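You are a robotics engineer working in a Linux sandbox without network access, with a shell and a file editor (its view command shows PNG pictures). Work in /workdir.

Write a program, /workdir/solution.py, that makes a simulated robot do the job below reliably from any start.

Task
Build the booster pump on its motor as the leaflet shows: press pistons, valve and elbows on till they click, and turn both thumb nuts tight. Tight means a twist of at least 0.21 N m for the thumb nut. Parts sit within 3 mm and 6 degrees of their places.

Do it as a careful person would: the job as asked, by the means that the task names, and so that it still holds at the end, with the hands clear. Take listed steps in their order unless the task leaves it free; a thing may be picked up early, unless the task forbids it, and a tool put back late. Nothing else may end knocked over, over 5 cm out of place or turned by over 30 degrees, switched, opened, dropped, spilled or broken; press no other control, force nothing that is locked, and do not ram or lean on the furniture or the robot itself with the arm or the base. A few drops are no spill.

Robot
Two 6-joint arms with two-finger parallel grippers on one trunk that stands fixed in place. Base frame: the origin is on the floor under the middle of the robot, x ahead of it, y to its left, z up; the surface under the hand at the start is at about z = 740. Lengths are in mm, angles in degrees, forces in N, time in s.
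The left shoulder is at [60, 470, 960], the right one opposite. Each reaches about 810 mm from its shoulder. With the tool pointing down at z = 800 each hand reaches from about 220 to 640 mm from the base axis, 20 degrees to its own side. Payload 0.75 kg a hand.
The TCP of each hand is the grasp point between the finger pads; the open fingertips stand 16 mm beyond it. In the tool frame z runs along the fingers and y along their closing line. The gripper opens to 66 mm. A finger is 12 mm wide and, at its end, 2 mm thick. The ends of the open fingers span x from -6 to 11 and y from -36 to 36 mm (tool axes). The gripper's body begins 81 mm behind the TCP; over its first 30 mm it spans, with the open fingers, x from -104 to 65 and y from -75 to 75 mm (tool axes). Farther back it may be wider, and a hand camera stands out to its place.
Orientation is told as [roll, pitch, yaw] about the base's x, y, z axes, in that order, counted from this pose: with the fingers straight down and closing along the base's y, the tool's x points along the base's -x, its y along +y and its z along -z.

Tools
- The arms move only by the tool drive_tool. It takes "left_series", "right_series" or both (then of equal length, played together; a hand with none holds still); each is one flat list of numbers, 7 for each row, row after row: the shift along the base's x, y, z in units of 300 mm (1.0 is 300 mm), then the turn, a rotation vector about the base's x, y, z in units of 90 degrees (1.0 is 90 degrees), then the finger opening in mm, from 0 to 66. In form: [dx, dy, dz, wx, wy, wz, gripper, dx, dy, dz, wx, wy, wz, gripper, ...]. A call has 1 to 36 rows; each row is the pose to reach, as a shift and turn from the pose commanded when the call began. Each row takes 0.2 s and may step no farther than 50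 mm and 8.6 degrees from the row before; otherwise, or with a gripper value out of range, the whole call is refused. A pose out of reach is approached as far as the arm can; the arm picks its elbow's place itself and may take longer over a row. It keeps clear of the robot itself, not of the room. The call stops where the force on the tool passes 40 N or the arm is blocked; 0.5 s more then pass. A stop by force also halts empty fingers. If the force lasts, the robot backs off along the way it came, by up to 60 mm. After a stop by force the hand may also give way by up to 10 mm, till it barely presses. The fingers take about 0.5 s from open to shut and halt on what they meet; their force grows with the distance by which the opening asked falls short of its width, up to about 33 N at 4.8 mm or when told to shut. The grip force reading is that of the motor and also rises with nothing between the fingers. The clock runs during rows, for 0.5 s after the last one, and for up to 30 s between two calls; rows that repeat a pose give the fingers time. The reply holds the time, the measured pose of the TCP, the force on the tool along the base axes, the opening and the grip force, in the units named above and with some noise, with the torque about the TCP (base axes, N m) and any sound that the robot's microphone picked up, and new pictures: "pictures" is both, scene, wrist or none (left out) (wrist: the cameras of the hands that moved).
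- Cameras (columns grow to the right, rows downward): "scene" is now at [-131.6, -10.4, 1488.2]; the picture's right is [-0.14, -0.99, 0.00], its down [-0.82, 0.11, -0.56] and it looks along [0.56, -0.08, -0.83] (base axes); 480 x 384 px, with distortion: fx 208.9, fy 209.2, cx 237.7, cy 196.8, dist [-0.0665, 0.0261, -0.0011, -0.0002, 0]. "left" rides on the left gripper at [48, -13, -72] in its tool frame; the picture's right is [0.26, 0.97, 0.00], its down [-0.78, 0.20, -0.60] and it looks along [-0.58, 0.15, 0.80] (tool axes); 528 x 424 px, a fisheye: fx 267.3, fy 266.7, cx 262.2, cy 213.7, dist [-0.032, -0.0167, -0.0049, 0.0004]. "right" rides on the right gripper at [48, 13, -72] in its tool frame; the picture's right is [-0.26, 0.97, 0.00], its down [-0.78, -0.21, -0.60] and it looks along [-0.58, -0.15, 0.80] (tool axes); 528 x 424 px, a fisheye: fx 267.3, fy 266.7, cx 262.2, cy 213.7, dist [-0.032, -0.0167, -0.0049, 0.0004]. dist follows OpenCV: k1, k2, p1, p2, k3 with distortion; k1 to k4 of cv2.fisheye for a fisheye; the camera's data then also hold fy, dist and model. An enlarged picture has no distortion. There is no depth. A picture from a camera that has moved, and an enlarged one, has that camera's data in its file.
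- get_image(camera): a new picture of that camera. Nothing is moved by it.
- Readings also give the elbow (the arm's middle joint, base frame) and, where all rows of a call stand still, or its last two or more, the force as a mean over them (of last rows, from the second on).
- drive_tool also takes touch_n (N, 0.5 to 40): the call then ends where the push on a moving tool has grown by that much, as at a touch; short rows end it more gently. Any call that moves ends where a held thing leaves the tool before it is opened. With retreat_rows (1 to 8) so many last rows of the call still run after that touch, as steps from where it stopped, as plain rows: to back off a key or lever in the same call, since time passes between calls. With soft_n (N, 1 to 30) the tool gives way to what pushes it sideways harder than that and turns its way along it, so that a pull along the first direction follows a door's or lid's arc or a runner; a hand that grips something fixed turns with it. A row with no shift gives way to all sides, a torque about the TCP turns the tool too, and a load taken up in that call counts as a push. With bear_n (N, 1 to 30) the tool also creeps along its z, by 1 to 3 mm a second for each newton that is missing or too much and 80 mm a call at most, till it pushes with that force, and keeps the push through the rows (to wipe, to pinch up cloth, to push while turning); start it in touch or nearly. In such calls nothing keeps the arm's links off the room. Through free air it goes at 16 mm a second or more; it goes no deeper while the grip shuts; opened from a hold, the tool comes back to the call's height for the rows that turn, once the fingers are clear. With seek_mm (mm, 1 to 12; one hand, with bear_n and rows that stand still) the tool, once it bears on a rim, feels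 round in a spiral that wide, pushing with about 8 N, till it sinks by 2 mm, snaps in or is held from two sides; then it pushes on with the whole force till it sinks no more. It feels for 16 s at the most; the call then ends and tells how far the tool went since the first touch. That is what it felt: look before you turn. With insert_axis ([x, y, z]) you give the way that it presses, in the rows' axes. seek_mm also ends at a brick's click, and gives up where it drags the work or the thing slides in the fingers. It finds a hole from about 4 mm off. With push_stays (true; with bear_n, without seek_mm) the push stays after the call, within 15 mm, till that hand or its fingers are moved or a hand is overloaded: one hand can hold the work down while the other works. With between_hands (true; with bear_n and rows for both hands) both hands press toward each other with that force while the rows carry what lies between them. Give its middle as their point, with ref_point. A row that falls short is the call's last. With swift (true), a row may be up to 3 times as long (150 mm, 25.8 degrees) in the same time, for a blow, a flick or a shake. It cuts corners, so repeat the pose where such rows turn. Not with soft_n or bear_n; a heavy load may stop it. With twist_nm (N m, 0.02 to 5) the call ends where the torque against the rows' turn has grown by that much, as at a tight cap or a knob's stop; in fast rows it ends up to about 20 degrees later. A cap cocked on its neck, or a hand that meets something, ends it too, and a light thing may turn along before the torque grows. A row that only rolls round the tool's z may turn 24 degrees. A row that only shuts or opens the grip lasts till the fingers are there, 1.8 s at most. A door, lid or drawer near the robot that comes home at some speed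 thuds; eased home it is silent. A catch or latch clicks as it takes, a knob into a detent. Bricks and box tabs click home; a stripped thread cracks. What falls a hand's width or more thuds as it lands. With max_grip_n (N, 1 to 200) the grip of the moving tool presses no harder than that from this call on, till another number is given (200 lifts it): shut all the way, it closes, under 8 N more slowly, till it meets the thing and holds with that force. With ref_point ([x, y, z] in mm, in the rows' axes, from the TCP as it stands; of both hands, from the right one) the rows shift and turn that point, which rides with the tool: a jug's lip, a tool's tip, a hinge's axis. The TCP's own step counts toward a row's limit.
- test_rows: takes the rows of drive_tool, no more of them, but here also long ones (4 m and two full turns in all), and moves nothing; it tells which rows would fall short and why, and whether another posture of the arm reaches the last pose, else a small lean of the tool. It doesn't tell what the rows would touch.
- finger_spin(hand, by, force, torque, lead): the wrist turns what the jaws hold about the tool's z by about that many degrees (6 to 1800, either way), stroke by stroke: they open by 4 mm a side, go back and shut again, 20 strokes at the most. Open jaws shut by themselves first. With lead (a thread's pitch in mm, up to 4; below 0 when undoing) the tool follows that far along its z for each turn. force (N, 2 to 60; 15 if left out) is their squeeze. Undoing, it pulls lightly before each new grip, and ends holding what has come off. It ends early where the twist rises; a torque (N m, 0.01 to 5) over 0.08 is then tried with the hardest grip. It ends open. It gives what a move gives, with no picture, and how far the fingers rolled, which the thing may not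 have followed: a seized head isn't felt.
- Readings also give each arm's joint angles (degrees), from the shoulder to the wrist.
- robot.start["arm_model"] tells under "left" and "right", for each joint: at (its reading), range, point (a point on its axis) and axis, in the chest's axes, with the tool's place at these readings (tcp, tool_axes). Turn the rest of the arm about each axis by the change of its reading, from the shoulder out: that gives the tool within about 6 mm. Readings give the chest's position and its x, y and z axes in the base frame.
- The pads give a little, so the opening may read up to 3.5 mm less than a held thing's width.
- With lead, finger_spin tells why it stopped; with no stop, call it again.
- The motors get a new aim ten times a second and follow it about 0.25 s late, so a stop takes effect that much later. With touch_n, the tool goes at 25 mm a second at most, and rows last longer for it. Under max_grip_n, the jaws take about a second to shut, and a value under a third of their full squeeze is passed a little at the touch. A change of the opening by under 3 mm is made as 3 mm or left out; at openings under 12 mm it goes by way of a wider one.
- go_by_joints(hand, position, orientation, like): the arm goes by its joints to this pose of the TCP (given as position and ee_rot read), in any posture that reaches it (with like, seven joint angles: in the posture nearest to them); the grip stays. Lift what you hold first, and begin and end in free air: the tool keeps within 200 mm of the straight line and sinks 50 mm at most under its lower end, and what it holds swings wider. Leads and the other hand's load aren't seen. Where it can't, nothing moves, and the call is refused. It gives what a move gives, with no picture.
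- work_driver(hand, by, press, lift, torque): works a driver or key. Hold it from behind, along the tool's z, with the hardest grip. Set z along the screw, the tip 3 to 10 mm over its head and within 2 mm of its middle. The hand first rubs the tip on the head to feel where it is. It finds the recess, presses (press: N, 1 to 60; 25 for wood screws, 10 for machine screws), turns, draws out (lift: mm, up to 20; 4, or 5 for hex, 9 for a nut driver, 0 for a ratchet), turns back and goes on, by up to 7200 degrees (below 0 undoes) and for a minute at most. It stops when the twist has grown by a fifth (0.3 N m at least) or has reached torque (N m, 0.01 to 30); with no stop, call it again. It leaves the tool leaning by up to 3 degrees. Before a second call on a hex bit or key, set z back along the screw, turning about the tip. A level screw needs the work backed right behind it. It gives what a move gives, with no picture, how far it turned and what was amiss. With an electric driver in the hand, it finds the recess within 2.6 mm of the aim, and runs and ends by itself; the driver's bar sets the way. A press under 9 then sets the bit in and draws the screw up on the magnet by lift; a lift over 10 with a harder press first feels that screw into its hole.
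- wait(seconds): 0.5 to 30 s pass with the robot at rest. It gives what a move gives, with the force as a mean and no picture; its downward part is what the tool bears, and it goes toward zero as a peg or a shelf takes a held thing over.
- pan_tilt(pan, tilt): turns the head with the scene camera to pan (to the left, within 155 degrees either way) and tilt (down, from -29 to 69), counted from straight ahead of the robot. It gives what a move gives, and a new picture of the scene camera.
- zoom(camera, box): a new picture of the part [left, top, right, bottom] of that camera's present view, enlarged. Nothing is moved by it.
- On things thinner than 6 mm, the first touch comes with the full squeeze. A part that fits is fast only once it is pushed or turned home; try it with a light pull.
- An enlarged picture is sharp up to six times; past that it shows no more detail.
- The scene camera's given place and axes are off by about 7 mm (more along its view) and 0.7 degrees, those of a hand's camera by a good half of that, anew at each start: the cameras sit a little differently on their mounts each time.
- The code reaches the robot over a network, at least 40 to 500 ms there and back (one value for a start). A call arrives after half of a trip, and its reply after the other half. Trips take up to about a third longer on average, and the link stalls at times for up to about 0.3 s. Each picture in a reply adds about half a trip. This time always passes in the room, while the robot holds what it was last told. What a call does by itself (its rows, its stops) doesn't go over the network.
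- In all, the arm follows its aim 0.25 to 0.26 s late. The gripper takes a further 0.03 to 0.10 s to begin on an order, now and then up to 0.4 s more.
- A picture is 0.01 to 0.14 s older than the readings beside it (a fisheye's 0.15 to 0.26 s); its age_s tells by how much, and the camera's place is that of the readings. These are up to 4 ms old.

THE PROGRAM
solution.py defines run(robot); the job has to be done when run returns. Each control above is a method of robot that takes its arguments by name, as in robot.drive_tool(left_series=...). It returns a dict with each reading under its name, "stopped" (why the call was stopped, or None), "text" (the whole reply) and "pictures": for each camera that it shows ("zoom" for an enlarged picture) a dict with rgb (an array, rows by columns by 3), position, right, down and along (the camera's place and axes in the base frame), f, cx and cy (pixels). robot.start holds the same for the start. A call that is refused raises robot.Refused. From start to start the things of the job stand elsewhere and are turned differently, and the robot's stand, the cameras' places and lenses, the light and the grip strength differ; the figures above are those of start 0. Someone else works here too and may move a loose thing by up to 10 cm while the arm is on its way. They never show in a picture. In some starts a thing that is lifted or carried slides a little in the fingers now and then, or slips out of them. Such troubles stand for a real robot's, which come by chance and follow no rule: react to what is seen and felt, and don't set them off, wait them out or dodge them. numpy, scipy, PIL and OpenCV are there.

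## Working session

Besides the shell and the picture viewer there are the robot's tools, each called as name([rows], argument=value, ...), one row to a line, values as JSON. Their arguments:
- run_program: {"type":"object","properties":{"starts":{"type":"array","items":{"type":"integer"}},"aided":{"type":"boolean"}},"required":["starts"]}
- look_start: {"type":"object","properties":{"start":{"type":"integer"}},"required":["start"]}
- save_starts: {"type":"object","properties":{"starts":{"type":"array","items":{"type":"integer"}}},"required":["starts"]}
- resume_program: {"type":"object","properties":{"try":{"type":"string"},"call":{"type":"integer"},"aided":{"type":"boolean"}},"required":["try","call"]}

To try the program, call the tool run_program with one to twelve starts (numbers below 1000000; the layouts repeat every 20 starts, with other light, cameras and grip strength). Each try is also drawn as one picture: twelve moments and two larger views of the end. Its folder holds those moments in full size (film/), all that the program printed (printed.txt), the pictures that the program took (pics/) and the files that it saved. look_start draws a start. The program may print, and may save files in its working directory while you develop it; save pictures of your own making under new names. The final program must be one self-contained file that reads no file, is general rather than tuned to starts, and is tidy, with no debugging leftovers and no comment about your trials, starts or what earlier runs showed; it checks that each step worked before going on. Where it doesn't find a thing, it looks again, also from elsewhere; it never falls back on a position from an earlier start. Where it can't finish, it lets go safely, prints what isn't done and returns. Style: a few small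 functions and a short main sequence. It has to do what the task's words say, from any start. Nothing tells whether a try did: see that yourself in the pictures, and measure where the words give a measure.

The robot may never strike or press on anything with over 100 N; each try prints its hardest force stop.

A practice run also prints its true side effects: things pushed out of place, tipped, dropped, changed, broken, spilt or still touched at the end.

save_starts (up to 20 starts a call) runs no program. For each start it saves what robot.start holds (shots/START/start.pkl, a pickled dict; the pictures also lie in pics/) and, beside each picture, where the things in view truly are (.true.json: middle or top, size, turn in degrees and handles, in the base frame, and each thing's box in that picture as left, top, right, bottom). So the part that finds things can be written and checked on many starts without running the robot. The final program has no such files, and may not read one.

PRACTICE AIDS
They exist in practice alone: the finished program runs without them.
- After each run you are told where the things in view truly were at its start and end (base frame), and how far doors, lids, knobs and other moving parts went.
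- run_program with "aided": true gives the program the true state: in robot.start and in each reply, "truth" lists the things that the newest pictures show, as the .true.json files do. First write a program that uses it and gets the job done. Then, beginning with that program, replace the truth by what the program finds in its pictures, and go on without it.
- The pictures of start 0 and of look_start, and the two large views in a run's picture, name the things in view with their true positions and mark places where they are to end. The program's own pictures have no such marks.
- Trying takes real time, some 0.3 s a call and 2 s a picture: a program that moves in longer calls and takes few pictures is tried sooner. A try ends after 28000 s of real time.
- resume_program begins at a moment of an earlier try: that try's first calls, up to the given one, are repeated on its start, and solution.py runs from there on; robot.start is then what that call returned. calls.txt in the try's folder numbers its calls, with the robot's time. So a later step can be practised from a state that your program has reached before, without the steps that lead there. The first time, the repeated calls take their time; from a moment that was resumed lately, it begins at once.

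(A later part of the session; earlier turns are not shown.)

```bash
cd /workdir && cat src/a_geometry.py src/b_parts.py src/c_kinematics.py
```

```text
"""Builds the booster pump on its motor in the order of the leaflet.

The parts are found by fitting their outlines to enlarged pictures. One Kalman filter holds
their poses together with the errors of the arms and the cameras. Lengths are in mm, angles
in degrees, forces in N.
"""
import collections
import functools
import itertools

import cv2
import numpy as np
from numpy.linalg import inv, norm, solve
from scipy.spatial import ConvexHull, KDTree
from scipy.spatial.transform import Rotation


class Trouble(Exception):
    """A step did not work."""


# ---------------------------------------------------------------- poses

def pose(rotation, position):
    T = np.eye(4)
    T[:3, :3], T[:3, 3] = rotation, position
    return T


def at(x=0, y=0, z=0, yaw=0):
    c, s = np.cos(np.radians(yaw)), np.sin(np.radians(yaw))
    return np.array([[c, -s, 0, x], [s, c, 0, y], [0, 0, 1, z], [0, 0, 0, 1.0]])


def pitched(angle):
    c, s = np.cos(np.radians(angle)), np.sin(np.radians(angle))
    return np.array([[c, 0, s, 0], [0, 1, 0, 0], [-s, 0, c, 0], [0, 0, 0, 1.0]])


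def rolled(angle):
    c, s = np.cos(np.radians(angle)), np.sin(np.radians(angle))
    return np.array([[1, 0, 0, 0], [0, c, -s, 0], [0, s, c, 0], [0, 0, 0, 1.0]])


def twist(v):
    """The pose of a shift and a rotation vector."""
    return pose(cv2.Rodrigues(np.radians(np.array(v[3:], float)))[0], v[:3])


def untwist(T):
    return np.r_[T[:3, 3], Rotation.from_matrix(T[:3, :3]).as_rotvec(degrees=True)]


def small(T):
    """Like untwist, for a pose that is hardly turned."""
    return np.r_[T[:3, 3], np.degrees([T[2, 1] - T[1, 2], T[0, 2] - T[2, 0], T[1, 0] - T[0, 1]]) / 2]


def carried(T):
    """Turns a small motion in a frame's axes into that of a frame which rides on it at T."""
    R, (x, y, z) = T[:3, :3].T, np.radians(T[:3, 3])
    return np.block([[R, R @ [[0, z, -y], [-z, 0, x], [y, -x, 0]]], [np.zeros((3, 3)), R]])


def moved(T, points):
    return np.asarray(points, float) @ T[:3, :3].T + T[:3, 3]


def yaw_of(T):
    return np.degrees(np.arctan2(T[1, 0] - T[0, 1], T[0, 0] + T[1, 1]))


def tilt_of(T):
    return np.degrees(np.arccos(np.clip(T[2, 2], -1, 1)))


def wrap(angle, period=360):
    return (angle + period / 2) % period - period / 2


def least(entries, default=None):
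    """The entry that begins with the smallest number."""
    return min(entries, key=lambda entry: entry[0], default=default)


def corners_of(middle, half):
    return np.array(list(itertools.product(*zip(np.subtract(middle, half), np.add(middle, half)))))


def grid(middle, half, step):
    offsets = np.arange(-half, half + 1, step)
    return np.array(list(itertools.product(offsets, offsets))) + middle


def compass(step):
    angles = np.radians(np.arange(0, 360, step))
    return np.c_[np.cos(angles), np.sin(angles)]


# ---------------------------------------------------------------- shapes

class Solid:
    """A convex solid, given by its planes, with points and directions along its edges."""
    planes = None
    points = tangents = np.zeros((0, 3))

    def edges(self, eye):
        return self.points, self.tangents

    def distance(self, points):
        return (points @ self.planes[:, :3].T + self.planes[:, 3]).max(-1)

    def hides(self, points, eye, margin):
        if self.planes is None:
            return np.zeros(len(points), bool)
        a = points @ self.planes[:, :3].T + self.planes[:, 3] - margin
        b = self.planes[:, :3] @ eye + self.planes[:, 3] - margin
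        t = a / (a - b + 1e-12)
        return (b > 0).any() & ~((a > 0) & (b > 0)).any(1) & (np.where(a > 0, t, 0).max(1) < np.where(b > 0, t, 1).min(1))


class Hull(Solid):
    """The hull of some corners; lines are the pairs of corners that show as edges."""

    def __init__(self, corners, lines=()):
        self.skin = corners = np.array(corners, float)
        self.planes = np.unique(ConvexHull(corners).equations.round(6), axis=0)
        for i, j in lines:
            along = corners[j] - corners[i]
            count = int(np.ceil(norm(along) / 1.5))
            self.points = np.vstack([self.points, corners[i] + np.outer((np.arange(count) + .5) / count, along)])
            self.tangents = np.vstack([self.tangents, np.tile(along / norm(along), (count, 1))])


class Prism(Solid):
    """An outline drawn out from one height to another.

    shown names the edges to look for: t for the top rim, b for the bottom rim, s for the sides.
    """

    def __init__(self, outline, low, high, shown="tbs", place=np.eye(4), step=2.0):
        self.outline, self.shown, self.place, sides = outline, shown, place, compass(10)
        self.heights = low + (high - low) * (lambda n: (np.arange(n) + .5) / n)(max(2, round((high - low) / step)))
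        rim, along = self.along_rim(step)
        levels = [z for letter, z in (("t", high), ("b", low)) if letter in shown]
        if levels:
            self.points = moved(place, np.vstack([np.c_[rim, np.full(len(rim), z)] for z in levels]))
            self.tangents = np.tile(np.c_[along, np.zeros(len(rim))], (len(levels), 1)) @ place[:3, :3].T
        levels = np.linspace(low, high, 2 + int((high - low) / 6))
        self.skin = moved(place, np.vstack([np.c_[rim, np.full(len(rim), z)] for z in levels]))
        if high > low:
            walls = np.c_[sides, np.zeros(len(sides)), -(self.outline @ sides.T).max(0)]
            self.planes = np.vstack([walls, [0, 0, 1, -high], [0, 0, -1, low]]) @ inv(place)

    def along_rim(self, step):
        loop = np.vstack([self.outline, self.outline[:1]])
        length = np.r_[0, np.cumsum(norm(np.diff(loop, axis=0), axis=1))]
        count = max(8, round(length[-1] / step))
        stations = (np.arange(count) + .5) * length[-1] / count
        before, rim, after = (np.stack([np.interp((stations + d) % length[-1], length, c) for c in loop.T], 1)
                              for d in (-.2, 0, .2))
        return rim, (after - before) / norm(after - before, axis=1)[:, None]

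    def edges(self, eye):
        if "s" not in self.shown:
            return self.points, self.tangents
        rays = self.outline - moved(inv(self.place), eye)[:2]
        ahead = rays.mean(0)
        bearing = np.arctan2(rays @ [-ahead[1], ahead[0]], rays @ ahead)
        sides = [[*self.outline[i], z] for i in (bearing.argmin(), bearing.argmax()) for z in self.heights]
        return (np.vstack([self.points, moved(self.place, sides)]),
                np.vstack([self.tangents, np.tile(self.place[:3, 2], (len(sides), 1))]))


def rounded(discs):
    """The outline round some discs (x, y, radius)."""
    discs, rays = np.array(discs, float), compass(2)
    outer = discs[np.argmax(rays @ discs[:, :2].T + discs[:, 2], 1)]
    return outer[:, :2] + outer[:, 2:] * rays


def rod(radius, low, high, shown="tbs", x=0, y=0, **more):
    return Prism(rounded([(x, y, radius)]), low, high, shown, **{"step": 1.2 if radius < 15 else 2.0, **more})


def ring(radius, z, x=0, y=0):
    return rod(radius, z, z, "t", x, y)


def box(xs, ys, zs):
    return Hull(list(itertools.product(xs, ys, zs)))


# ---------------------------------------------------------------- the parts and the gripper

TABLE_Z, TRAY_DEPTH, STAND_HEIGHT = 740, 4, 12
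FLANGE_Z = TABLE_Z + 111.4
STUDS, STUD_TIP = (-42, 42), 73.5
OVAL = rounded([(0, 0, 28)] + [(x, 0, 10) for x in STUDS])
FLUTED = compass(360 / 28) * np.tile([1, .945], 14)[:, None]
PEGS = [(10.6 * x, 10.6 * y) for x in (-1, 1) for y in (-1, 1)]
SPIGOTS = (-17, 17)
WHITE, PALE, GREY, DARK, BLACK = (228, 232, 232), (165, 170, 172), (108, 110, 108), (64, 68, 72), (46, 48, 51)
ORANGE, YELLOW, BRASS, RED, BLUE = (180, 97, 35), (175, 148, 34), (117, 92, 27), (145, 46, 42), (62, 115, 200)
SIDEWAYS = at(z=23.4) @ pitched(90)


def plate(height, shown="tb"):
    return [Prism(OVAL, 0, height, shown)] + [ring(3.6, height, x) for x in STUDS]


class Kind:
    """What is known of a sort of part. Its origin is the middle of its underside.

    period: the turn after which it is the same again (0: round)
    paint: pairs of a colour and the points that have it
    rests: how far above the table it lies at first
    width, grip_z, headings, walls: where it can be held; shut: the opening to ask for
    """

    def __init__(self, name, solids, period, paint, rests=TRAY_DEPTH, width=56, grip_z=0, headings=None,
                 walls=(0,), shut=0, clicks=False):
        self.name, self.solids, self.period, self.paint, self.rests = name, solids, period, paint, rests
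        self.width, self.grip_z, self.walls, self.shut, self.clicks = width, grip_z, walls, shut, clicks
        self.headings = headings or {90: range(0, 90, 15), 180: range(-21, 22, 7)}.get(period, [0])
        self.ajar = max(width + 3.5, 13)
        self.skin = np.vstack([s.skin for s in solids if s.planes is not None])
        self.radius = norm(self.skin[:, :2], axis=1).max()
        self.bottom, self.height = self.skin[:, 2].min(), self.skin[:, 2].max()


def spots(radius, z, x=0, y=0):
    return np.c_[compass(45) * radius + [x, y], np.full(8, z + .5)]


def lobes(z):
    return np.vstack([spots(4, z, 31), spots(4, z, -31)])


MOTOR = Kind("motor", [
    Prism(OVAL, -7.8, 0, "tb"), rod(35, -16.2, -8.5, "tb"), rod(33.4, -94.3, -16.2, "s", step=4),
    Prism(rounded([(78 * x, 58.7 * y, 1) for x in (-1, 1) for y in (-1, 1)]), -111, -101.4, "t", step=5),
    rod(3.9, 0, 10, "bs"), ring(2.9, 10.7),
    *(s for x in STUDS for s in (rod(2.75, 0, 57, "s", x, step=2), rod(3, 57, STUD_TIP - 1, "s", x),
                                 ring(2, STUD_TIP, x), ring(3.65, 0, x), rod(3.8, -101, -98, "t", x * 1.567)))],
    180, [(PALE, lobes(0)), (DARK, spots(50, -101))], rests=FLANGE_Z - TABLE_Z)
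BEARING = Kind("cam bearing", [rod(12, 0, 11.3, "bs"), *(ring(r, 11.7) for r in (11.4, 10.16, 7.22, 4.27))],
               0, [(GREY, spots(6, 12))], width=24, grip_z=3)
WOBBLE = Kind("wobble plate", [rod(20.5, 0, 15.7), *(ring(r, 15.9, x * 1.045, y * 1.045) for x, y in PEGS for r in (2, 4.1))],
              90, [(ORANGE, spots(9, 16))], width=41, grip_z=4)
HOUSING = Kind("drive housing", [*plate(19.6), ring(21.85, 19.6)], 180, [(WHITE, lobes(20))], grip_z=6)
DIAPHRAGM = Kind("diaphragm", [*plate(3, "t"), *(rod(2.6, 3, 8.5, "tbs", x, y) for x, y in PEGS)],
                 180, [(DARK, np.vstack([lobes(3), spots(5, 3)]))], grip_z=-4, rests=STAND_HEIGHT)
PISTON = Kind("piston", [rod(7, 0, 9.2, "bs"), ring(6.4, 9.8)], 0, [(YELLOW, spots(3.5, 10))],
              width=14, grip_z=4, clicks=True)
VALVE_PLATE = Kind("valve plate", [*plate(15), rod(2.9, 15, 20, "bs"), *(ring(1.5, 15, x, y) for x, y in 17 * compass(30))],
                   180, [(WHITE, lobes(15)), (WHITE, spots(11, 15))], grip_z=4)
VALVE = Kind("outlet valve", [rod(11, 0, 1.2, "t"), rod(6.45, 1.2, 10.7, "ts"), ring(5.55, 11.5)], 0, [(RED, spots(3.5, 11))],
             width=12.9, grip_z=3.5, shut=8.5, clicks=True)
GASKET = Kind("head gasket", [*plate(2, "t"), ring(21.8, 2)], 180, [(BLUE, lobes(2))],
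              width=6.2, grip_z=-2.5, rests=STAND_HEIGHT, walls=(-24.9, 24.9))
HEAD = Kind("pump head", [*plate(17.8), *(s for y in SPIGOTS for s in (
    rod(10.6, 17.8, 23.3, "t", 0, y), rod(4.75, 23.3, 35.5, "bs", 0, y), ring(2.6, 37, 0, y)))],
    180, [(BLACK, lobes(18)), (GREY, np.vstack([spots(7.5, 23, 0, y) for y in SPIGOTS]))], grip_z=5)
NUT = Kind("thumb nut", [Prism(14.5 * FLUTED, 4.45, 13.4, "bs", step=1.1), rod(8.5, 0, 4.45, ""),
                         Prism(13.93 * FLUTED, 14, 14, "t", step=1.1), ring(3.15, 14)],
           360 / 14, [(BRASS, spots(9, 14))], width=28.4, grip_z=4)
ELBOW = Kind("elbow", [rod(9.7, 0, 33, "bs"), ring(8.8, 34), rod(9.7, 8, 26.3, "ts", place=SIDEWAYS),
                       rod(8.1, 26.3, 29.3, "t", place=SIDEWAYS)],
             360, [(PALE, np.vstack([spots(4, 34), spots(3, 33, 17)]))], width=19.4, grip_z=20,
             headings=[h + d for h in (0, 180) for d in (-12, 0, 12)], clicks=True)

TIP = at(3.3, 0, 16.3)
FINGER = [(-4.9, 0, 0), (4.85, 0, 0), (4.8, 1.8, 0), (-4.9, 1.75, 0),
          (-18.85, 3.8, -36), (11.85, 3.8, -36), (11.85, 17.9, -36), (-18.85, 17.8, -36)]
FINGER_BASE = [(x, y, z) for x in (-33, 22) for y, z in ((6, -72), (29, -72), (7, -96), (28, -96))]
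PALM = [box((-35, 28), (-76, 76), (-130, -85)), box((-120, -35), (-24, 24), (-160, -98)),
        box((28, 62), (-26, 26), (-110, -84)), box((-42, 30), (-32, 32), (-230, -130))]


@functools.lru_cache(256)
def gripper(opening):
    """The gripper's solids; its origin is the middle between the fingertips."""
    lines = [(0, 1), (1, 2), (2, 3), (0, 4), (1, 5), (2, 6), (3, 7)]
    solids = []
    for side in (-1, 1):
        tip, base = ((np.array(c) + [0, opening / 2, 0]) * [1, side, 1] for c in (FINGER, FINGER_BASE))
        solids += [Hull(tip, lines), Hull(np.vstack([tip[4:], base]))]
    return solids + PALM


# ---------------------------------------------------------------- the arm's joints

UPPER_ARM, FOREARM, HAND = np.hypot(59.55, 300), 300, 200
CRANK = np.degrees(np.arctan2(59.55, 300))
LOWEST, HIGHEST = np.array([[-170, -60, 15, -150, 14, -168], [170, 66, 160, 150, 120, 168]])
TOOL_AXES = pitched(90)
DOWN = pitched(180)


def leaning(heading, lean):
    """The tool's axes when its fingers point down and, by lean, toward a heading."""
    return at(yaw=heading) @ pitched(-lean) @ DOWN


class Linkage:
    """An arm's kinematics. The left arm's joints count mirrored."""

    def __init__(self, shoulder):
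        self.shoulder = np.array(shoulder)
        self.sense = np.where([1, 0, 0, 1, 0, 1], -np.sign(shoulder[1]), 1)

    def forward(self, joints):
        waist, lift, elbow, roll, bend, spin = joints * self.sense
        return (at(*self.shoulder, waist) @ pitched(lift) @ at(59.55, 0, 300) @ pitched(elbow - 90) @ at(FOREARM)
                @ rolled(roll) @ pitched(bend) @ at(HAND) @ rolled(spin) @ TOOL_AXES)

    def inverse(self, T):
        wrist = T[:3, 3] - HAND * T[:3, 2] - self.shoulder
        reach = min(norm(wrist), UPPER_ARM + FOREARM - .01)
        waist = np.degrees(np.arctan2(wrist[1], wrist[0]))
        inner = np.arccos(np.clip((UPPER_ARM ** 2 + reach ** 2 - FOREARM ** 2) / (2 * UPPER_ARM * reach), -1, 1))
        outer = np.arccos(np.clip((reach ** 2 - UPPER_ARM ** 2 - FOREARM ** 2) / (2 * UPPER_ARM * FOREARM), -1, 1))
        lift = np.degrees(np.arctan2(norm(wrist[:2]), wrist[2]) - inner) - CRANK
        elbow = np.degrees(outer) + CRANK
        R = (at(yaw=waist) @ pitched(lift + elbow - 90)).T @ T @ TOOL_AXES.T
        hand = np.degrees([np.arctan2(R[1, 0], -R[2, 0]), np.arccos(np.clip(R[0, 0], -1, 1)), np.arctan2(R[0, 1], R[0, 2])])
        return np.r_[waist, lift, elbow, hand] * self.sense

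    def jacobian(self, joints):
        """How the tool moves, in its own axes, for a degree at each joint."""
        back = inv(self.forward(joints))
        return np.array([small(back @ self.forward(joints + step)) for step in np.eye(6) * 1e-3]).T * 1e3

    def heading(self, point):
        return np.degrees(np.arctan2(point[1] - self.shoulder[1], point[0] - self.shoulder[0]))
```

```bash
cd /workdir && cat src/d_belief.py src/e_vision.py
```

```text
# ---------------------------------------------------------------- where things are

def spread(shift, turn):
    """Standard deviations of a pose; each is one number or three."""
    return np.r_[np.broadcast_to(shift, 3), np.broadcast_to(turn, 3)].astype(float)


class Belief:
    """A Kalman filter of the errors of all frames, six numbers for each."""

    def __init__(self):
        self.frames, self.cov = [], np.zeros((0, 0))

    def add(self, frame):
        self.frames.append(frame)
        self.cov = np.pad(self.cov, (0, 6))
        return slice(len(self.cov) - 6, len(self.cov))

    def learn(self, H, information, pull):
        """Takes in a measurement of H times the errors; pull is its information times its value."""
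        cross = self.cov @ H.T
        gain = cross @ inv(np.eye(6) + information @ H @ cross)
        step = gain @ pull
        self.cov -= gain @ information @ cross.T
        self.cov = (self.cov + self.cov.T) / 2 + np.diag((.04 * step) ** 2)
        for frame in self.frames:
            frame.correct(step[frame.slot])


class Frame:
    """A pose in a parent frame, or in the room."""

    def __init__(self, belief, parent, local, doubt):
        self.belief, self.slot = belief, belief.add(self)
        self.put(parent, local, doubt)

    def put(self, parent, local, doubt):
        self.parent, self.local = parent, local
        self.belief.cov[self.slot] = self.belief.cov[:, self.slot] = 0
        self.loosen(doubt)

    @property
    def T(self):
        return self.parent.T @ self.local if self.parent else self.local

    def jacobian(self):
        J = carried(self.local) @ self.parent.jacobian() if self.parent else np.zeros((6, len(self.belief.cov)))
        J[:, self.slot] += np.eye(6)
        return J

    def correct(self, step):
        self.local = self.local @ twist(step)

    def seen_from(self, other):
        """This frame's pose in another one, and how that depends on the errors."""
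        if other is None:
            return self.T, self.jacobian()
        T = inv(other.T) @ self.T
        return T, self.jacobian() - carried(T) @ other.jacobian()

    def loosen(self, doubt, along=(0, 0, 0)):
        """Adds doubt along this frame's axes, and along a vector in the room."""
        vector = np.r_[np.dot(along, self.T[:3, :3]), 0, 0, 0] if any(along) else np.zeros(6)
        self.belief.cov[self.slot, self.slot] += np.diag(doubt ** 2) + np.outer(vector, vector)

    def ride_on(self, parent):
        self.local, H = self.seen_from(parent)
        self.parent, cov = parent, self.belief.cov
        cov[self.slot] = H @ cov
        cov[:, self.slot] = cov @ H.T

    def expect(self, other, T, doubt):
        """Takes in that this frame lies at about T in another one."""
        present, H = self.seen_from(other)
        information = np.diag(doubt ** -2)
        self.belief.learn(H, information, information @ untwist(inv(present) @ T))


class Joints(Frame):
    """The true pose of a tool. Its errors are the offsets of the joints' readings."""

    def __init__(self, belief, linkage):
        super().__init__(belief, None, None, spread(1, (3, 2.5, 2.5)))
        self.linkage, self.read, self.offsets = linkage, np.zeros(6), np.zeros(6)

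    @property
    def T(self):
        return self.linkage.forward(self.read + self.offsets)

    def jacobian(self):
        J = np.zeros((6, len(self.belief.cov)))
        J[:, self.slot] = self.linkage.jacobian(self.read + self.offsets)
        return J

    def correct(self, step):
        self.offsets = self.offsets + step


class Flex(Frame):
    """What the offsets do not explain. It changes as the arm moves."""
    DOUBT = spread(.6, .15)

    def __init__(self, belief, parent):
        super().__init__(belief, parent, np.eye(4), self.DOUBT)

    def fade(self, travel):
        kept = np.exp(-travel / 80)
        self.local = twist(kept * untwist(self.local))
        self.belief.cov[self.slot] *= kept
        self.belief.cov[:, self.slot] *= kept
        self.loosen(self.DOUBT * np.sqrt(1 - kept ** 2))


class Part(Frame):
    def __init__(self, belief, kind):
        super().__init__(belief, None, np.eye(4), spread(0, 0))
        self.kind, self.solids = kind, kind.solids


class Fingers(Frame):
    def __init__(self, belief, parent):
        super().__init__(belief, parent, TIP, spread(.7, .2))
        self.opening = 66

    @property
    def solids(self):
        return gripper(round(self.opening, 1))


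# ---------------------------------------------------------------- pictures

def camera_pose(data):
    axes = np.array([data["right"], data["down"], data["along"]]).T
    return pose(Rotation.from_matrix(axes).as_matrix(), data["position"])


class Picture:
    """A picture without distortion, and how well shapes fit it. Poses are in the camera's frame."""
    WAYS = compass(22.5)[:8]

    def __init__(self, rgb, f, cx, cy):
        self.f, self.middle = f, np.array([cx, cy])
        self.image = cv2.GaussianBlur(rgb.astype(np.float32), (0, 0), .7)
        self.size = np.array(rgb.shape[1::-1])
        self.maps = {}

    def pixels(self, points):
        return points[..., :2] / points[..., 2:] * self.f + self.middle

    def sample(self, uv):
        uv = uv.astype(np.float32)
        return cv2.remap(self.image, uv[..., 0], uv[..., 1], cv2.INTER_CUBIC, borderMode=cv2.BORDER_REPLICATE)

    def in_view(self, points, T, solids, others, border=4):
        """Which points of a shape at T are in the picture and hidden neither by it nor by others."""
        ahead, eye = moved(T, points), inv(T)[:3, 3]
        uv = self.pixels(ahead)
        seen = (ahead[:, 2] > 15) & ((uv > border) & (uv < self.size - 1 - border)).all(1)
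        for solid in solids:
            seen[seen] = ~solid.hides(points[seen], eye, -.25)
        for place, shape, margin in others:
            back = inv(place)
            for solid in shape:
                seen[seen] = ~solid.hides(moved(back, ahead[seen]), back[:3, 3], margin)
        return seen

    def outline(self, solids, T, others=(), border=4):
        """The points and directions of the edges in view."""
        points, tangents = (np.vstack(each) for each in zip(*(s.edges(inv(T)[:3, 3]) for s in solids)))
        seen = self.in_view(points, T, solids, others, border)
        return points[seen], tangents[seen]

    def project(self, points, tangents, T):
        uv = self.pixels(moved(T, points))
        along = self.pixels(moved(T, points + .05 * tangents)) - uv
        return uv, along[:, ::-1] * [1, -1] / (norm(along, axis=1)[:, None] + 1e-12)

    def nearest_edges(self, uv, normals, reach):
        """How far along each normal an edge lies, and how strong it is."""
        steps = np.arange(-reach - 1.5, reach + 1.6, .5)
        line, aside = uv[:, None] + steps[:, None] * normals[:, None], (normals[:, ::-1] * [1.2, -1.2])[:, None]
        left, middle, right = (self.sample(line + k * aside) for k in (-1, 0, 1))
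        profile = (left + middle + right) / 3
        slope = norm(profile[:, 2:] - profile[:, :-2], axis=2)
        before, peak, after, steps = slope[:, :-2], slope[:, 1:-1], slope[:, 2:], steps[2:-2]
        is_edge = (peak >= before) & (peak > after) & (peak > 2.5) & (peak > .7 * norm(left - right, axis=2)[:, 2:-2])
        merit = is_edge * np.sqrt(peak) * np.exp(-1.5 * (steps / reach) ** 2)
        best = np.arange(len(uv)), merit.argmax(1)
        bulge = np.minimum(before - 2 * peak + after, -1e-6)[best]
        return steps[best[1]] + np.clip(.25 * (before - after)[best] / bulge, -.5, .5), (peak * is_edge)[best]

    def edge_maps(self, shrink):
        """For each of eight ways: how much the shrunk picture has an edge across it."""
        if shrink not in self.maps:
            image = cv2.GaussianBlur(self.image, (0, 0), .5 * shrink)[::shrink, ::shrink]
            gx, gy = cv2.Sobel(image, -1, 1, 0) / 8, cv2.Sobel(image, -1, 0, 1) / 8
            slopes = np.array([norm(gx * c + gy * s, axis=2) for c, s in self.WAYS], np.float32)
            nearby = cv2.GaussianBlur(slopes.max(0), (0, 0), 2)
            clear = np.clip((slopes - np.roll(slopes, 4, 0)) / (nearby + 3), 0, 1)
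            self.maps[shrink] = [np.pad(cv2.GaussianBlur(m, (0, 0), .8), 100, constant_values=.1) for m in clear]
        return self.maps[shrink]

    def colour_map(self, colour, shrink):
        if (colour, shrink) not in self.maps:
            self.maps[colour, shrink] = np.pad(likeness(self.image[::shrink, ::shrink], colour), 100)
        return self.maps[colour, shrink]

    def shifted(self, maps, uv, reach, shrink):
        """The mean of the maps, each at its pixel, for all shifts up to reach; gives the shifts too."""
        r = int(min(np.ceil(reach / shrink), 48))
        corners = np.clip((uv / shrink).round().astype(int), -50, self.size // shrink + 50) + 100 - r
        total = np.zeros((2 * r + 1, 2 * r + 1), np.float32)
        for values, (x, y) in zip(maps, corners.tolist()):
            total += values[y:y + 2 * r + 1, x:x + 2 * r + 1]
        return np.dstack(np.mgrid[-r:r + 1, -r:r + 1][::-1]) * shrink, total / len(uv)

    def shifted_edges(self, points, tangents, T, reach, shrink):
        uv, normals = self.project(points, tangents, T)
        maps = self.edge_maps(shrink)
        return self.shifted([maps[way] for way in np.abs(normals @ self.WAYS.T).argmax(1)], uv, reach, shrink)

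    def shifted_paint(self, paint, T, reach, shrink):
        return np.mean([self.shifted(itertools.repeat(self.colour_map(colour, shrink)), self.pixels(moved(T, points)),
                                     reach, shrink)[1] for colour, points in paint], 0)

    def slopes(self, points, T):
        """How the pixels of some points move with the pose."""
        return np.stack([self.pixels(moved(T @ twist(step), points)) - self.pixels(moved(T, points))
                         for step in np.eye(6) * 1e-3], -1) * 1e3

    def guesses(self, solids, T, cov, others):
        """The likeliest poses near T, from random ones each shifted over the picture."""
        points, tangents = self.outline(solids, T, others, border=-20)
        if len(points) < 12:
            return []
        points, tangents = (a[::1 + len(points) // 150] for a in (points, tangents))
        slopes = self.slopes(points, T)
        H = slopes.mean(0)
        scatter = H @ cov @ H.T + np.eye(2)
        gain = cov @ H.T @ inv(scatter)
        rest = cov - gain @ H @ cov
        reach, warp = 3.5 * np.sqrt(np.trace(scatter)), np.sqrt(np.einsum("nij,jk,nik->", slopes, rest, slopes) / len(points))
        shrink = int(np.clip(max(reach / 48, warp / 4, self.f / T[2, 3] / 4) + .7, 1, 6))
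        random, found = np.random.default_rng(0), []
        for i in range(int(np.clip(6 * (warp / shrink) ** 2, 1, 120))):
            step = random.multivariate_normal(np.zeros(6), rest, check_valid="ignore") * (i > 0)
            shifts, scores = self.shifted_edges(points, tangents, T @ twist(step), reach, shrink)
            scores -= .006 * ((shifts @ inv(scatter)) * shifts).sum(2)
            for _ in range(2):
                best = np.unravel_index(scores.argmax(), scores.shape)
                found.append((scores[best], T @ twist(step + gain @ shifts[best])))
                scores[norm(shifts - shifts[best], axis=2) < 3.5 * shrink] = -1
        found.sort(key=lambda each: -each[0])
        return [(guess, 3 * shrink) for score, guess in found[:6] if score > .7 * found[0][0]]

    def refine(self, solids, start, reach, T, cov, others=()):
        """Fits a shape's edges from a start; T and cov are what is known beforehand."""
        prior, pose_now = inv(cov + 1e-6 * np.eye(6)), start
        close = max(1, .2 * self.f / T[2, 3])
        for turn, reach in enumerate(np.geomspace(max(reach, 2.5 * close), 2 * close, 6)):
            if turn % 3 == 0:
                points, tangents = self.outline(solids, pose_now, others)
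            if len(points) < 12:
                return Fit(T, 0, 0, None, None)
            uv, normals = self.project(points, tangents, pose_now)
            offsets, strength = self.nearest_edges(uv, normals, reach)
            J, step = np.einsum("ni,nij->nj", normals, self.slopes(points, pose_now)), np.zeros(6)
            away = untwist(inv(T) @ pose_now)
            for _ in range(4):
                miss = offsets - J @ step
                weight = np.minimum(strength / 12, 1) / (1 + (miss / (.3 * reach)) ** 2) ** 2 / close ** 2
                step = solve(J.T * weight @ J + prior, J.T @ (weight * offsets) - prior @ away)
            pose_now = pose_now @ twist(step)
        share, information = np.mean((strength > 0) & (abs(miss) < close)), J.T * weight @ J
        surprise = (away + step) @ prior @ (away + step)
        pull = information @ away + J.T @ (weight * offsets)
        return Fit(pose_now, share, share - .004 * surprise, *self.temper(information, pull, points, pose_now))

    def temper(self, information, pull, points, T):
        """Allows for the shapes being slightly off, which tells most along the line of sight."""
        middle = points.mean(0)
        size = 2 * np.sqrt(points.var(0).sum())
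        sight = inv(T)[:3, 3] - middle
        errors = np.c_[np.diag(spread(.08, 8 / size + .03)), np.r_[sight * .25 / size, 0, 0, 0]]
        errors = carried(at(*-middle)) @ errors
        softer = inv(np.eye(6) + information @ errors @ errors.T)
        return softer @ information, softer @ pull

    def fit(self, solids, T, cov, others=()):
        fits = [self.refine(solids, guess, reach, T, cov, others) for guess, reach in self.guesses(solids, T, cov, others)]
        return max(fits, key=lambda fit: fit.merit, default=Fit(T, 0, 0, None, None))

    def colours(self, points, T):
        return self.sample(self.pixels(moved(T, points))[None])[0]

    def painted(self, paint, T, others=()):
        """How well the colours of a part at T are there, from 0 to 1."""
        shown = [(colour, points[self.in_view(points, T, (), others)]) for colour, points in paint]
        return np.mean([np.median(likeness(self.colours(points, T), colour)) for colour, points in shown if len(points)] or 0)


def likeness(rgb, colour):
    red, green, blue = np.moveaxis(np.log((np.maximum(rgb, 0) + 8) / np.add(colour, 8)), -1, 0)
    return 1 / (1 + ((red - green) / .25) ** 2 + ((green - blue) / .35) ** 2 + (green / .6) ** 2)


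Fit = collections.namedtuple("Fit", "T share merit information pull")


def stitched(tiles):
    """One picture from several enlargements by a camera that stood still."""
    f = min(tile["f"] for tile in tiles)
    lows = np.array([-np.array([t["cx"], t["cy"]]) * f / t["f"] for t in tiles])
    highs = lows + [np.array(t["rgb"].shape[1::-1]) * f / t["f"] for t in tiles]
    middle, size = -lows.min(0), np.ptp(np.vstack([lows, highs]), axis=0).astype(int).tolist()
    total = 0
    for tile, low in zip(tiles, lows):
        fade = np.outer(*(np.bartlett(n) for n in tile["rgb"].shape[:2]))[..., None] ** 2
        warp = np.c_[np.eye(2) * f / tile["f"], low + middle]
        total = total + cv2.warpAffine(np.dstack([tile["rgb"] * fade, fade]), warp, size)
    return Picture(total[..., :3] / (total[..., 3:] + 1e-12), f, *middle)


def search(picture, camera, kind, place, extent):
    """Where a kind of part may stand upright in a rectangle of the table: scores and fits, the best first."""
    view, z = inv(camera), TABLE_Z + kind.rests
    scale = picture.f / moved(view, [*place, z])[2]
    shrink = int(np.clip(scale * np.interp(kind.radius, (7, 50), (.9, 1.6)) + .5, 1, 6))
    cells = [middle + half * ((np.arange(n) + .5) * 2 / n - 1)
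             for middle, half, n in zip(place, extent, np.ceil(np.divide(extent, 35 * shrink / scale)))]
    found, kept = [], []
    for x, y, yaw in itertools.product(*cells, np.arange(0, kind.period or 1, np.interp(kind.radius, (20, 50), (15, 7.5)))):
        T = view @ at(x, y, z, yaw)
        points, tangents = picture.outline(kind.solids, T, border=-80)
        if len(points) < 12:
            continue
        shifts, scores = picture.shifted_edges(*(a[::1 + len(points) // 100] for a in (points, tangents)), T, 999, shrink)
        scores *= picture.shifted_paint(kind.paint, T, 999, shrink)
        peaks = np.flatnonzero(scores == cv2.dilate(scores, np.ones((9, 9))))
        for i in peaks[np.argsort(-scores.flat[peaks])[:5]]:
            ray = camera[:3, :3] @ [*(picture.pixels(T[:3, 3]) + shifts.reshape(-1, 2)[i] - picture.middle), picture.f]
            found.append((scores.flat[i], camera[:3, 3] + ray * (z - camera[2, 3]) / ray[2], yaw))
    for score, spot, yaw in sorted(found, key=lambda each: -each[0])[:400]:
        if len(kept) < 14 and all(norm(spot - T[:3, 3]) > 10 or abs(wrap(yaw - yaw_of(T), kind.period or 1)) > 25 for T in kept):
            kept.append(at(*spot, yaw))
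    fits = [picture.fit(kind.solids, view @ T, np.diag(spread((4, 4, 4), (1, 1, 5)) ** 2)) for T in kept]
    return sorted(((fit.share * picture.painted(kind.paint, fit.T), fit) for fit in fits), key=lambda each: -each[0])
```

```bash
cd /workdir && cat src/f_robot.py src/g_rig.py
```

```text
# ---------------------------------------------------------------- cameras and arms

class Camera(Frame):
    def __init__(self, rig, name, parent, local, doubt):
        super().__init__(rig.belief, parent, local, doubt)
        self.rig, self.name, lens = rig, name, rig.robot.start["pictures"][name]
        self.size = np.array(lens["rgb"].shape[1::-1])
        self.matrix = np.array([[lens["f"], 0, lens["cx"]], [0, lens["fy"], lens["cy"]], [0, 0, 1]])
        self.dist, self.fisheye = np.array(lens["dist"], float), lens["model"] == "fisheye"

    def frame_around(self, points):
        """The corners of the part of the plain picture that shows some points."""
        ahead = moved(inv(self.T), points)[None]
        ahead[..., 2] = np.maximum(ahead[..., 2], 10)
        project = cv2.fisheye.projectPoints if self.fisheye else cv2.projectPoints
        uv = project(ahead, np.zeros(3), np.zeros(3), self.matrix, self.dist)[0].reshape(-1, 2)
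        return np.clip(uv.min(0), 0, self.size), np.clip(uv.max(0), 0, self.size)

    def zoom(self, middle, size):
        corner = np.clip(middle - size / 2, 0, self.size - size)
        tile = self.rig.call("zoom", camera=self.name, box=np.r_[corner, corner + size].tolist())["pictures"]["zoom"]
        for arm in self.rig.arms:
            if arm.camera is self:
                arm.stands_at(camera_pose(tile) @ inv(arm.mount))
        return tile

    def picture(self, points, border=10):
        low, high = self.frame_around(points)
        tile = self.zoom((low + high) / 2, np.full(2, np.clip((high - low).max() + 2 * border, 90, 400)))
        return Picture(tile["rgb"], tile["f"], tile["cx"], tile["cy"])

    def panorama(self, points):
        low, high = self.frame_around(points)
        size = self.size / 4.8
        counts = np.maximum(np.ceil((high - low) / (.92 * size)), 1).astype(int)
        return stitched([self.zoom(low + (high - low) * (np.array(cell) + .5) / counts, size) for cell in np.ndindex(*counts)])


class Arm:
    """An arm and its hand. Each joint trails its command by a lead, and by its play against the way it last went."""
    PLAY = np.array([.09, .4, .2, .12, .16, .12])
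    NO_STEP = np.array([.03, .04, .06, .1, .08, .25])
    EASE = np.array([.12, .2, .12, .5, .5, 1])
    STIFFNESS = np.array([5, 5.5, 6, 2, 2.7, 1])

    def __init__(self, rig, side):
        start = rig.robot.start
        self.rig, self.side = rig, side
        self.linkage = Linkage(np.add(start["arm_model"][side]["point"][1], start["chest position"]).round())
        self.joints = Joints(rig.belief, self.linkage)
        self.wrist = Flex(rig.belief, self.joints)
        self.fingers = Fingers(rig.belief, self.wrist)
        self.mount = inv(self.read_pose(start)) @ camera_pose(start["pictures"][side])
        self.camera = Camera(rig, side, self.wrist, self.mount, spread(3, .45))
        self.take(start)
        self.command = self.aim = self.joints.read
        self.lead = self.way = np.zeros(6)
        self.opening, self.held = 66, None

    def read_pose(self, reply):
        turn = Rotation.from_euler("xyz", reply[self.side + "_ee_rot"], degrees=True)
        return pose(turn.as_matrix(), reply[self.side + "_position"]) @ DOWN

    def stands_at(self, T):
        before, self.joints.read = self.joints.read, self.linkage.inverse(T)
        self.wrist.fade(.5 + 4 * norm(self.joints.read - before))

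    def take(self, reply):
        self.stands_at(self.read_pose(reply))
        self.force, self.twist = np.array(reply[self.side + "_ft_force"]), reply[self.side + "_torque"][2]
        self.fingers.opening = reply[self.side + "_opening"]

    def joints_for(self, frame, T):
        """The readings at which a frame that rides on the hand is at T."""
        return self.linkage.inverse(T @ inv(frame.T) @ self.joints.T) - self.joints.offsets

    def send(self, aims, **options):
        """Commands some joint positions in turn; tells whether the call ran through."""
        steps = [self.command]
        for aim in aims:
            change = untwist(inv(self.linkage.forward(steps[-1])) @ self.linkage.forward(aim))
            count = int(max(norm(change[:3]) / 36, norm(change[3:]) / 8.2, abs(aim - steps[-1]).max() / 11)) + 1
            steps += list(np.linspace(steps[-1], aim, count + 1)[1:])
        for first in range(1, len(steps), 24):
            origin, poses = self.linkage.forward(self.command), [self.linkage.forward(q) for q in steps[first:first + 24]]
            rows = [[*(T - origin)[:3, 3] / 300, *untwist(T @ inv(origin))[3:] / 90, self.opening] for T in poses]
            reply = self.rig.call("drive_tool", **{self.side + "_series": np.ravel(rows).tolist()}, **options)
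            self.command = steps[first:first + 24][-1]
            if reply["stopped"] or "out of reach" in reply["text"]:
                self.command = self.aim = self.joints.read
                if self.held and "left the tool" in reply["text"]:
                    self.lose_hold()
                return False
        return True

    def lose_hold(self):
        part, self.held = self.held, None
        self.rig.lose(part, "slipped out of the fingers")

    def follow(self, path, free=True, **options):
        """Goes through some joint readings. In free air it learns the lead anew."""
        aims = []
        for joints in path:
            moving = abs(joints - self.aim) > self.NO_STEP
            self.way, self.aim = np.where(moving, np.sign(joints - self.aim), self.way), np.where(moving, joints, self.aim)
            aims.append(joints + self.lead + self.way * self.PLAY)
        done = self.send(aims, **options)
        if done and free:
            self.learn_lead()
        return done

    def learn_lead(self):
        self.aim, self.lead = self.joints.read, self.command - self.joints.read - self.way * self.PLAY

    def line_to(self, frame, T, speed=20):
        """The joint readings along a straight line of a frame that rides on the hand; it slows toward the end."""
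        here = frame.T
        change = untwist(inv(here) @ T)
        length = max(norm(change[:3]), 4 * norm(change[3:]))
        shares = 1 - np.linspace(1, 0, int(1.5 * length / speed) + 2 + (length > 6))[1:] ** 1.5
        return [self.joints_for(frame, here @ twist(share * change)) for share in shares]

    def swing_to(self, frame, T, floor):
        """Like line_to, but by the joints. The shoulder keeps the frame over the height that floor gives for each place."""
        start, goal, here = self.joints.read, self.joints_for(frame, T), frame.T
        on_hand, path = (inv(self.joints.T) @ here)[:, 3], []
        count = int(max(norm((T - here)[:3, 3]) / 22, abs(goal - start).max() / 5)) + 3
        for share in (1 - np.cos(np.linspace(0, np.pi, count + 1)[1:])) / 2:
            joints = start + share * (goal - start)
            there = (self.linkage.forward(joints + self.joints.offsets) @ on_hand)[:3]
            lowest = max(floor(there), min(here[2, 3], T[2, 3]))
            joints[1] -= np.degrees(max(lowest - there[2], 0) / norm((there - self.linkage.shoulder)[:2]))
            path.append(joints)
        return path

    def move(self, path):
        if not self.follow(path):
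            raise Trouble(f"the {self.side} arm was stopped")

    def go(self, frame, T):
        self.move(self.line_to(frame, T))

    def nudge(self, frame, T, height=1.):
        """A small step of an upright frame toward T, most of it by the light joints; height is how little that counts."""
        here = frame.T
        J = carried(inv(self.joints.T) @ here @ pose(here[:3, :3].T, 0)) @ self.linkage.jacobian(self.joints.read + self.joints.offsets)
        off = np.r_[(T - here)[:3, 3], untwist(T @ inv(here))[3:]]
        J, off = (np.divide(a.T, (.3, .3, height, 1.2, 1.2, .6)).T for a in (J, off))
        self.move([self.joints.read + solve(J.T @ J + np.diag(self.EASE ** -2), J.T @ off)])

    def settle(self, frame, T, within, tries=4):
        """Corrects till a frame that rides on the hand is at T; its height counts less."""
        for _ in range(tries):
            aside = (frame.T - T)[:3, 3]
            if max(norm(aside[:2]) / within, abs(aside[2]) / (.6 + within), norm(untwist(inv(T) @ frame.T)[3:]) / 1.5) < 1:
                return
            self.nudge(frame, T, .6)

    def bear(self, rest, load):
        """A step toward pressing straight down with a load."""
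        J = self.joints.T[:3, :3] @ self.linkage.jacobian(self.joints.read)[:3]
        self.send([self.command + np.degrees(J.T @ (self.force - rest.force - [0, 0, load])) / 1000 / self.STIFFNESS])

    def rest(self):
        """The readings in free air, to compare with later."""
        return Rest(self.force, self.lead)

    def load(self, rest):
        return (self.force - rest.force)[2]

    def relax(self, rest):
        self.aim, self.lead, self.way = self.joints.read, rest.lead, np.zeros(6)
        self.follow([self.aim], free=False)

    def grip(self, opening, force=200):
        self.opening = opening
        self.send([self.command] * 2, max_grip_n=force)


Rest = collections.namedtuple("Rest", "force lead")


def within_limits(joints):
    return ((joints > LOWEST) & (joints < HIGHEST)).all()


# ---------------------------------------------------------------- seeing

KIT = [MOTOR, BEARING, WOBBLE, HOUSING, DIAPHRAGM, *[PISTON] * 4, VALVE_PLATE, VALVE, GASKET, HEAD, *[NUT, ELBOW] * 2]
BENCH = (470, -50), (250, 510)


class Rig:
    """The robot, with all that it believes of itself and the parts."""

    def __init__(self, robot):
        self.robot, self.belief = robot, Belief()
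        self.left, self.right = self.arms = Arm(self, "left"), Arm(self, "right")
        self.neck = Frame(self.belief, None, camera_pose(robot.start["pictures"]["scene"]), spread(0, 0))
        self.scene = Camera(self, "scene", self.neck, np.eye(4), spread((6, 6, 9), .6))
        self.parts, self.lost = [], [Part(self.belief, kind) for kind in KIT]
        self.motor = self.lost[0]
        self.clutter, self.label, self.clicked = None, 0, False

    def call(self, tool, **arguments):
        try:
            reply = getattr(self.robot, tool)(**arguments)
        except self.robot.Refused as refusal:
            raise Trouble(f"{tool} was refused: {refusal}")
        if "left_position" in reply:
            for arm in self.arms:
                arm.take(reply)
        self.clicked |= any(sound in str(reply.get("heard")) for sound in ("snap", "click"))
        return reply

    def other(self, arm):
        return self.left if arm is self.right else self.right

    def lose(self, part, how):
        """Gives up what is known of a part's place, and ends the attempt."""
        part.ride_on(None)
        self.parts.remove(part)
        self.lost.append(part)
        raise Trouble(f"the {part.kind.name} {how}")

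    def hiders(self, camera, thing):
        """What may stand between a camera and a thing."""
        view, place = inv(camera.T), thing.T[:3, 3]
        return [(view @ other.T, other.solids, .8 if isinstance(other, Fingers) else -.25)
                for other in self.parts + [arm.fingers for arm in self.arms]
                if other is not thing and norm(other.T[:3, 3] - place) < (400 if isinstance(other, Fingers) else 130)]

    def locate(self, picture, camera, thing):
        """Fits a thing to a picture and takes that in, if it fits."""
        T, H = thing.seen_from(camera)
        fit = picture.fit(thing.solids, T, H @ self.belief.cov @ H.T + np.diag(spread(.1, .05) ** 2), self.hiders(camera, thing))
        fits = fit.merit >= (.4 if isinstance(thing, Fingers) else .5)
        if fits:
            self.belief.learn(H, fit.information, fit.pull)
        return fits

    def around(self, camera, part):
        """Points round where a camera expects a part, the wider the more that is in doubt."""
        H = part.seen_from(camera)[1][:3]
        half = part.kind.radius + 2 + 2 * np.sqrt(np.trace(H @ self.belief.cov @ H.T))
        return moved(part.T, np.vstack([np.c_[compass(45) * half, np.full(8, z)] for z in (part.kind.bottom, part.kind.height)]))

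    def look(self, camera, part, *doubts):
        """Looks at a part, allowing for one more doubt each time, till it fits."""
        for doubt in doubts:
            part.loosen(doubt)
            if self.locate(camera.picture(self.around(camera, part)), camera, part):
                return True
        return False


def spot_parts(rig, picture, camera, kinds, place, extent):
    """Searches a picture for parts of some kinds; yields each new one's kind and its pose in the camera's frame."""
    found = [(score, kind, fit.T) for kind in kinds for score, fit in search(picture, camera.T, kind, place, extent)]
    for score, kind, T in sorted(found, key=lambda each: -each[0]):
        behind = moved(camera.T, 1.2 * moved(T, [[0, 0, kind.height / 2]]))
        if score > .35 and not any(solid.hides(moved(inv(part.T), behind), (inv(part.T) @ camera.T)[:3, 3], 2)[0]
                                   for part in rig.parts for solid in part.solids):
            yield kind, T


def adopt(rig, picture, camera, part, T):
    """Takes in that a lost part stands upright where a picture shows it."""
    seen_before, kind = part.T[2, 3] > 0, part.kind
    if kind is MOTOR and abs(wrap(yaw_of(camera.T @ T) - yaw_of(part.T))) > 90:
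        T = T @ at(yaw=180)
    rig.lost.remove(part)
    rig.parts.append(part)
    part.put(camera, T, spread(1.5, 2))
    part.loosen(spread(0, 0), .02 * (part.T - camera.T)[:3, 3])
    rig.locate(picture, camera, part)
    part.ride_on(None)
    level, doubt = (TRAY_DEPTH, 4) if seen_before and kind is not MOTOR else (kind.rests, .5)
    part.expect(None, at(*part.T[:2, 3], TABLE_Z + level, yaw_of(part.T)), spread((999, 999, doubt), (.15, .15, 999)))


def views(rig):
    """Pictures of the bench from one place after another, each with its camera and the area to search."""
    for arm in rig.arms:
        park(rig, arm)
    for turned in (False, True):
        if turned:
            rig.neck.local = camera_pose(rig.call("pan_tilt", pan=-4, tilt=50)["pictures"]["scene"])
        yield rig.scene.panorama(corners_of((*BENCH[0], TABLE_Z + 25), (*BENCH[1], 25))), rig.scene, *BENCH
    for arm, side in ((rig.right, -1), (rig.left, 1)):
        for y in (290, 50):
            place = np.add(rig.motor.T[:2, 3] if rig.motor in rig.parts else BENCH[0], (-20, side * y))
            travel(rig, arm, arm.fingers, viewpoint(arm, (*place, TABLE_Z), 0, (5, 15, 25, 35), (380, 450, 520)))
            yield arm.camera.panorama(corners_of((*place, TABLE_Z), (150, 150, 0))), arm.camera, place, (150, 150)
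        park(rig, arm)


def find(rig):
    """Searches for the lost parts, the motor first, till all are found or no view is left."""
    for picture, camera, place, extent in views(rig):
        for kinds in ({MOTOR}, set(KIT) - {MOTOR}):
            for kind, T in spot_parts(rig, picture, camera, kinds & {part.kind for part in rig.lost}, place, extent):
                part = next((part for part in rig.lost if part.kind is kind), None)
                if part:
                    adopt(rig, picture, camera, part, T)
        if camera is rig.scene and rig.motor in rig.parts:
            rig.label += label_side(picture, camera, rig.motor)
            rig.clutter = clutter(picture, camera, rig.motor)
        if not rig.lost:
            return


def clutter(picture, camera, motor):
    """The points of the table that do not look like the mat on which the motor stands."""
    view, points = inv(camera.T), grid(motor.T[:2, 3], 280, 5)
    around_base = moved(motor.T, np.c_[compass(10) * (105, 85), np.full(36, MOTOR.bottom)])
    mat = np.median(picture.colours(around_base, view), 0)
    return points[likeness(picture.colours(np.c_[points, np.full(len(points), TABLE_Z)], view), mat) < .35]


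def label_side(picture, camera, motor):
    """Evidence that the label is on the motor's -y side (above 0) or opposite (below 0)."""
    T, votes = motor.seen_from(camera)[0], 0
    eye = inv(T)[:2, 3]
    for side, angle in itertools.product((-1, 1), np.radians(np.arange(-36, 37, 6))):
        outward = side * np.array([np.sin(angle), -np.cos(angle)])
        points = np.array([[*outward * 33.8, z] for z in (-38, -44, -60, -66, -78, -84)])
        if outward @ eye > .5 * norm(eye) and picture.in_view(points, T, motor.solids, ()).all():
            light = picture.colours(points, T).mean(1) + 10
            votes += side * np.clip(np.log(np.median(light[:4]) / light[4:].mean()) - .45, -.45, .45)
    return votes


def calibrate(rig, arm):
    """Learns the errors of an arm and its camera from the motor and the hand's own fingers."""
    camera, motor, seen = arm.camera, rig.motor, 0
    rig.locate(camera.picture(moved(arm.fingers.T, corners_of((0, 0, -14), (12, 42, 18)))), camera, arm.fingers)
    for turn, leans in ((0, (20, 30, 40, 50)), (-35, (5, 15, 25, 40, 55)), (35, (25, 35, 45, 55)), (0, (45, 55)),
                        (20, (10, 25, 40, 55))):
        travel(rig, arm, arm.fingers, viewpoint(arm, motor.T[:3, 3], turn, leans, (270, 320, 380, 450)))
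        picture = camera.picture(rig.around(camera, motor), 0)
        if rig.locate(picture, camera, motor):
            seen += 1
            rig.label += label_side(picture, camera, motor)
        if seen == 4:
            break
    if seen < 3:
        rig.lose(motor, f"is not where the {arm.side} hand's camera expects it")
```

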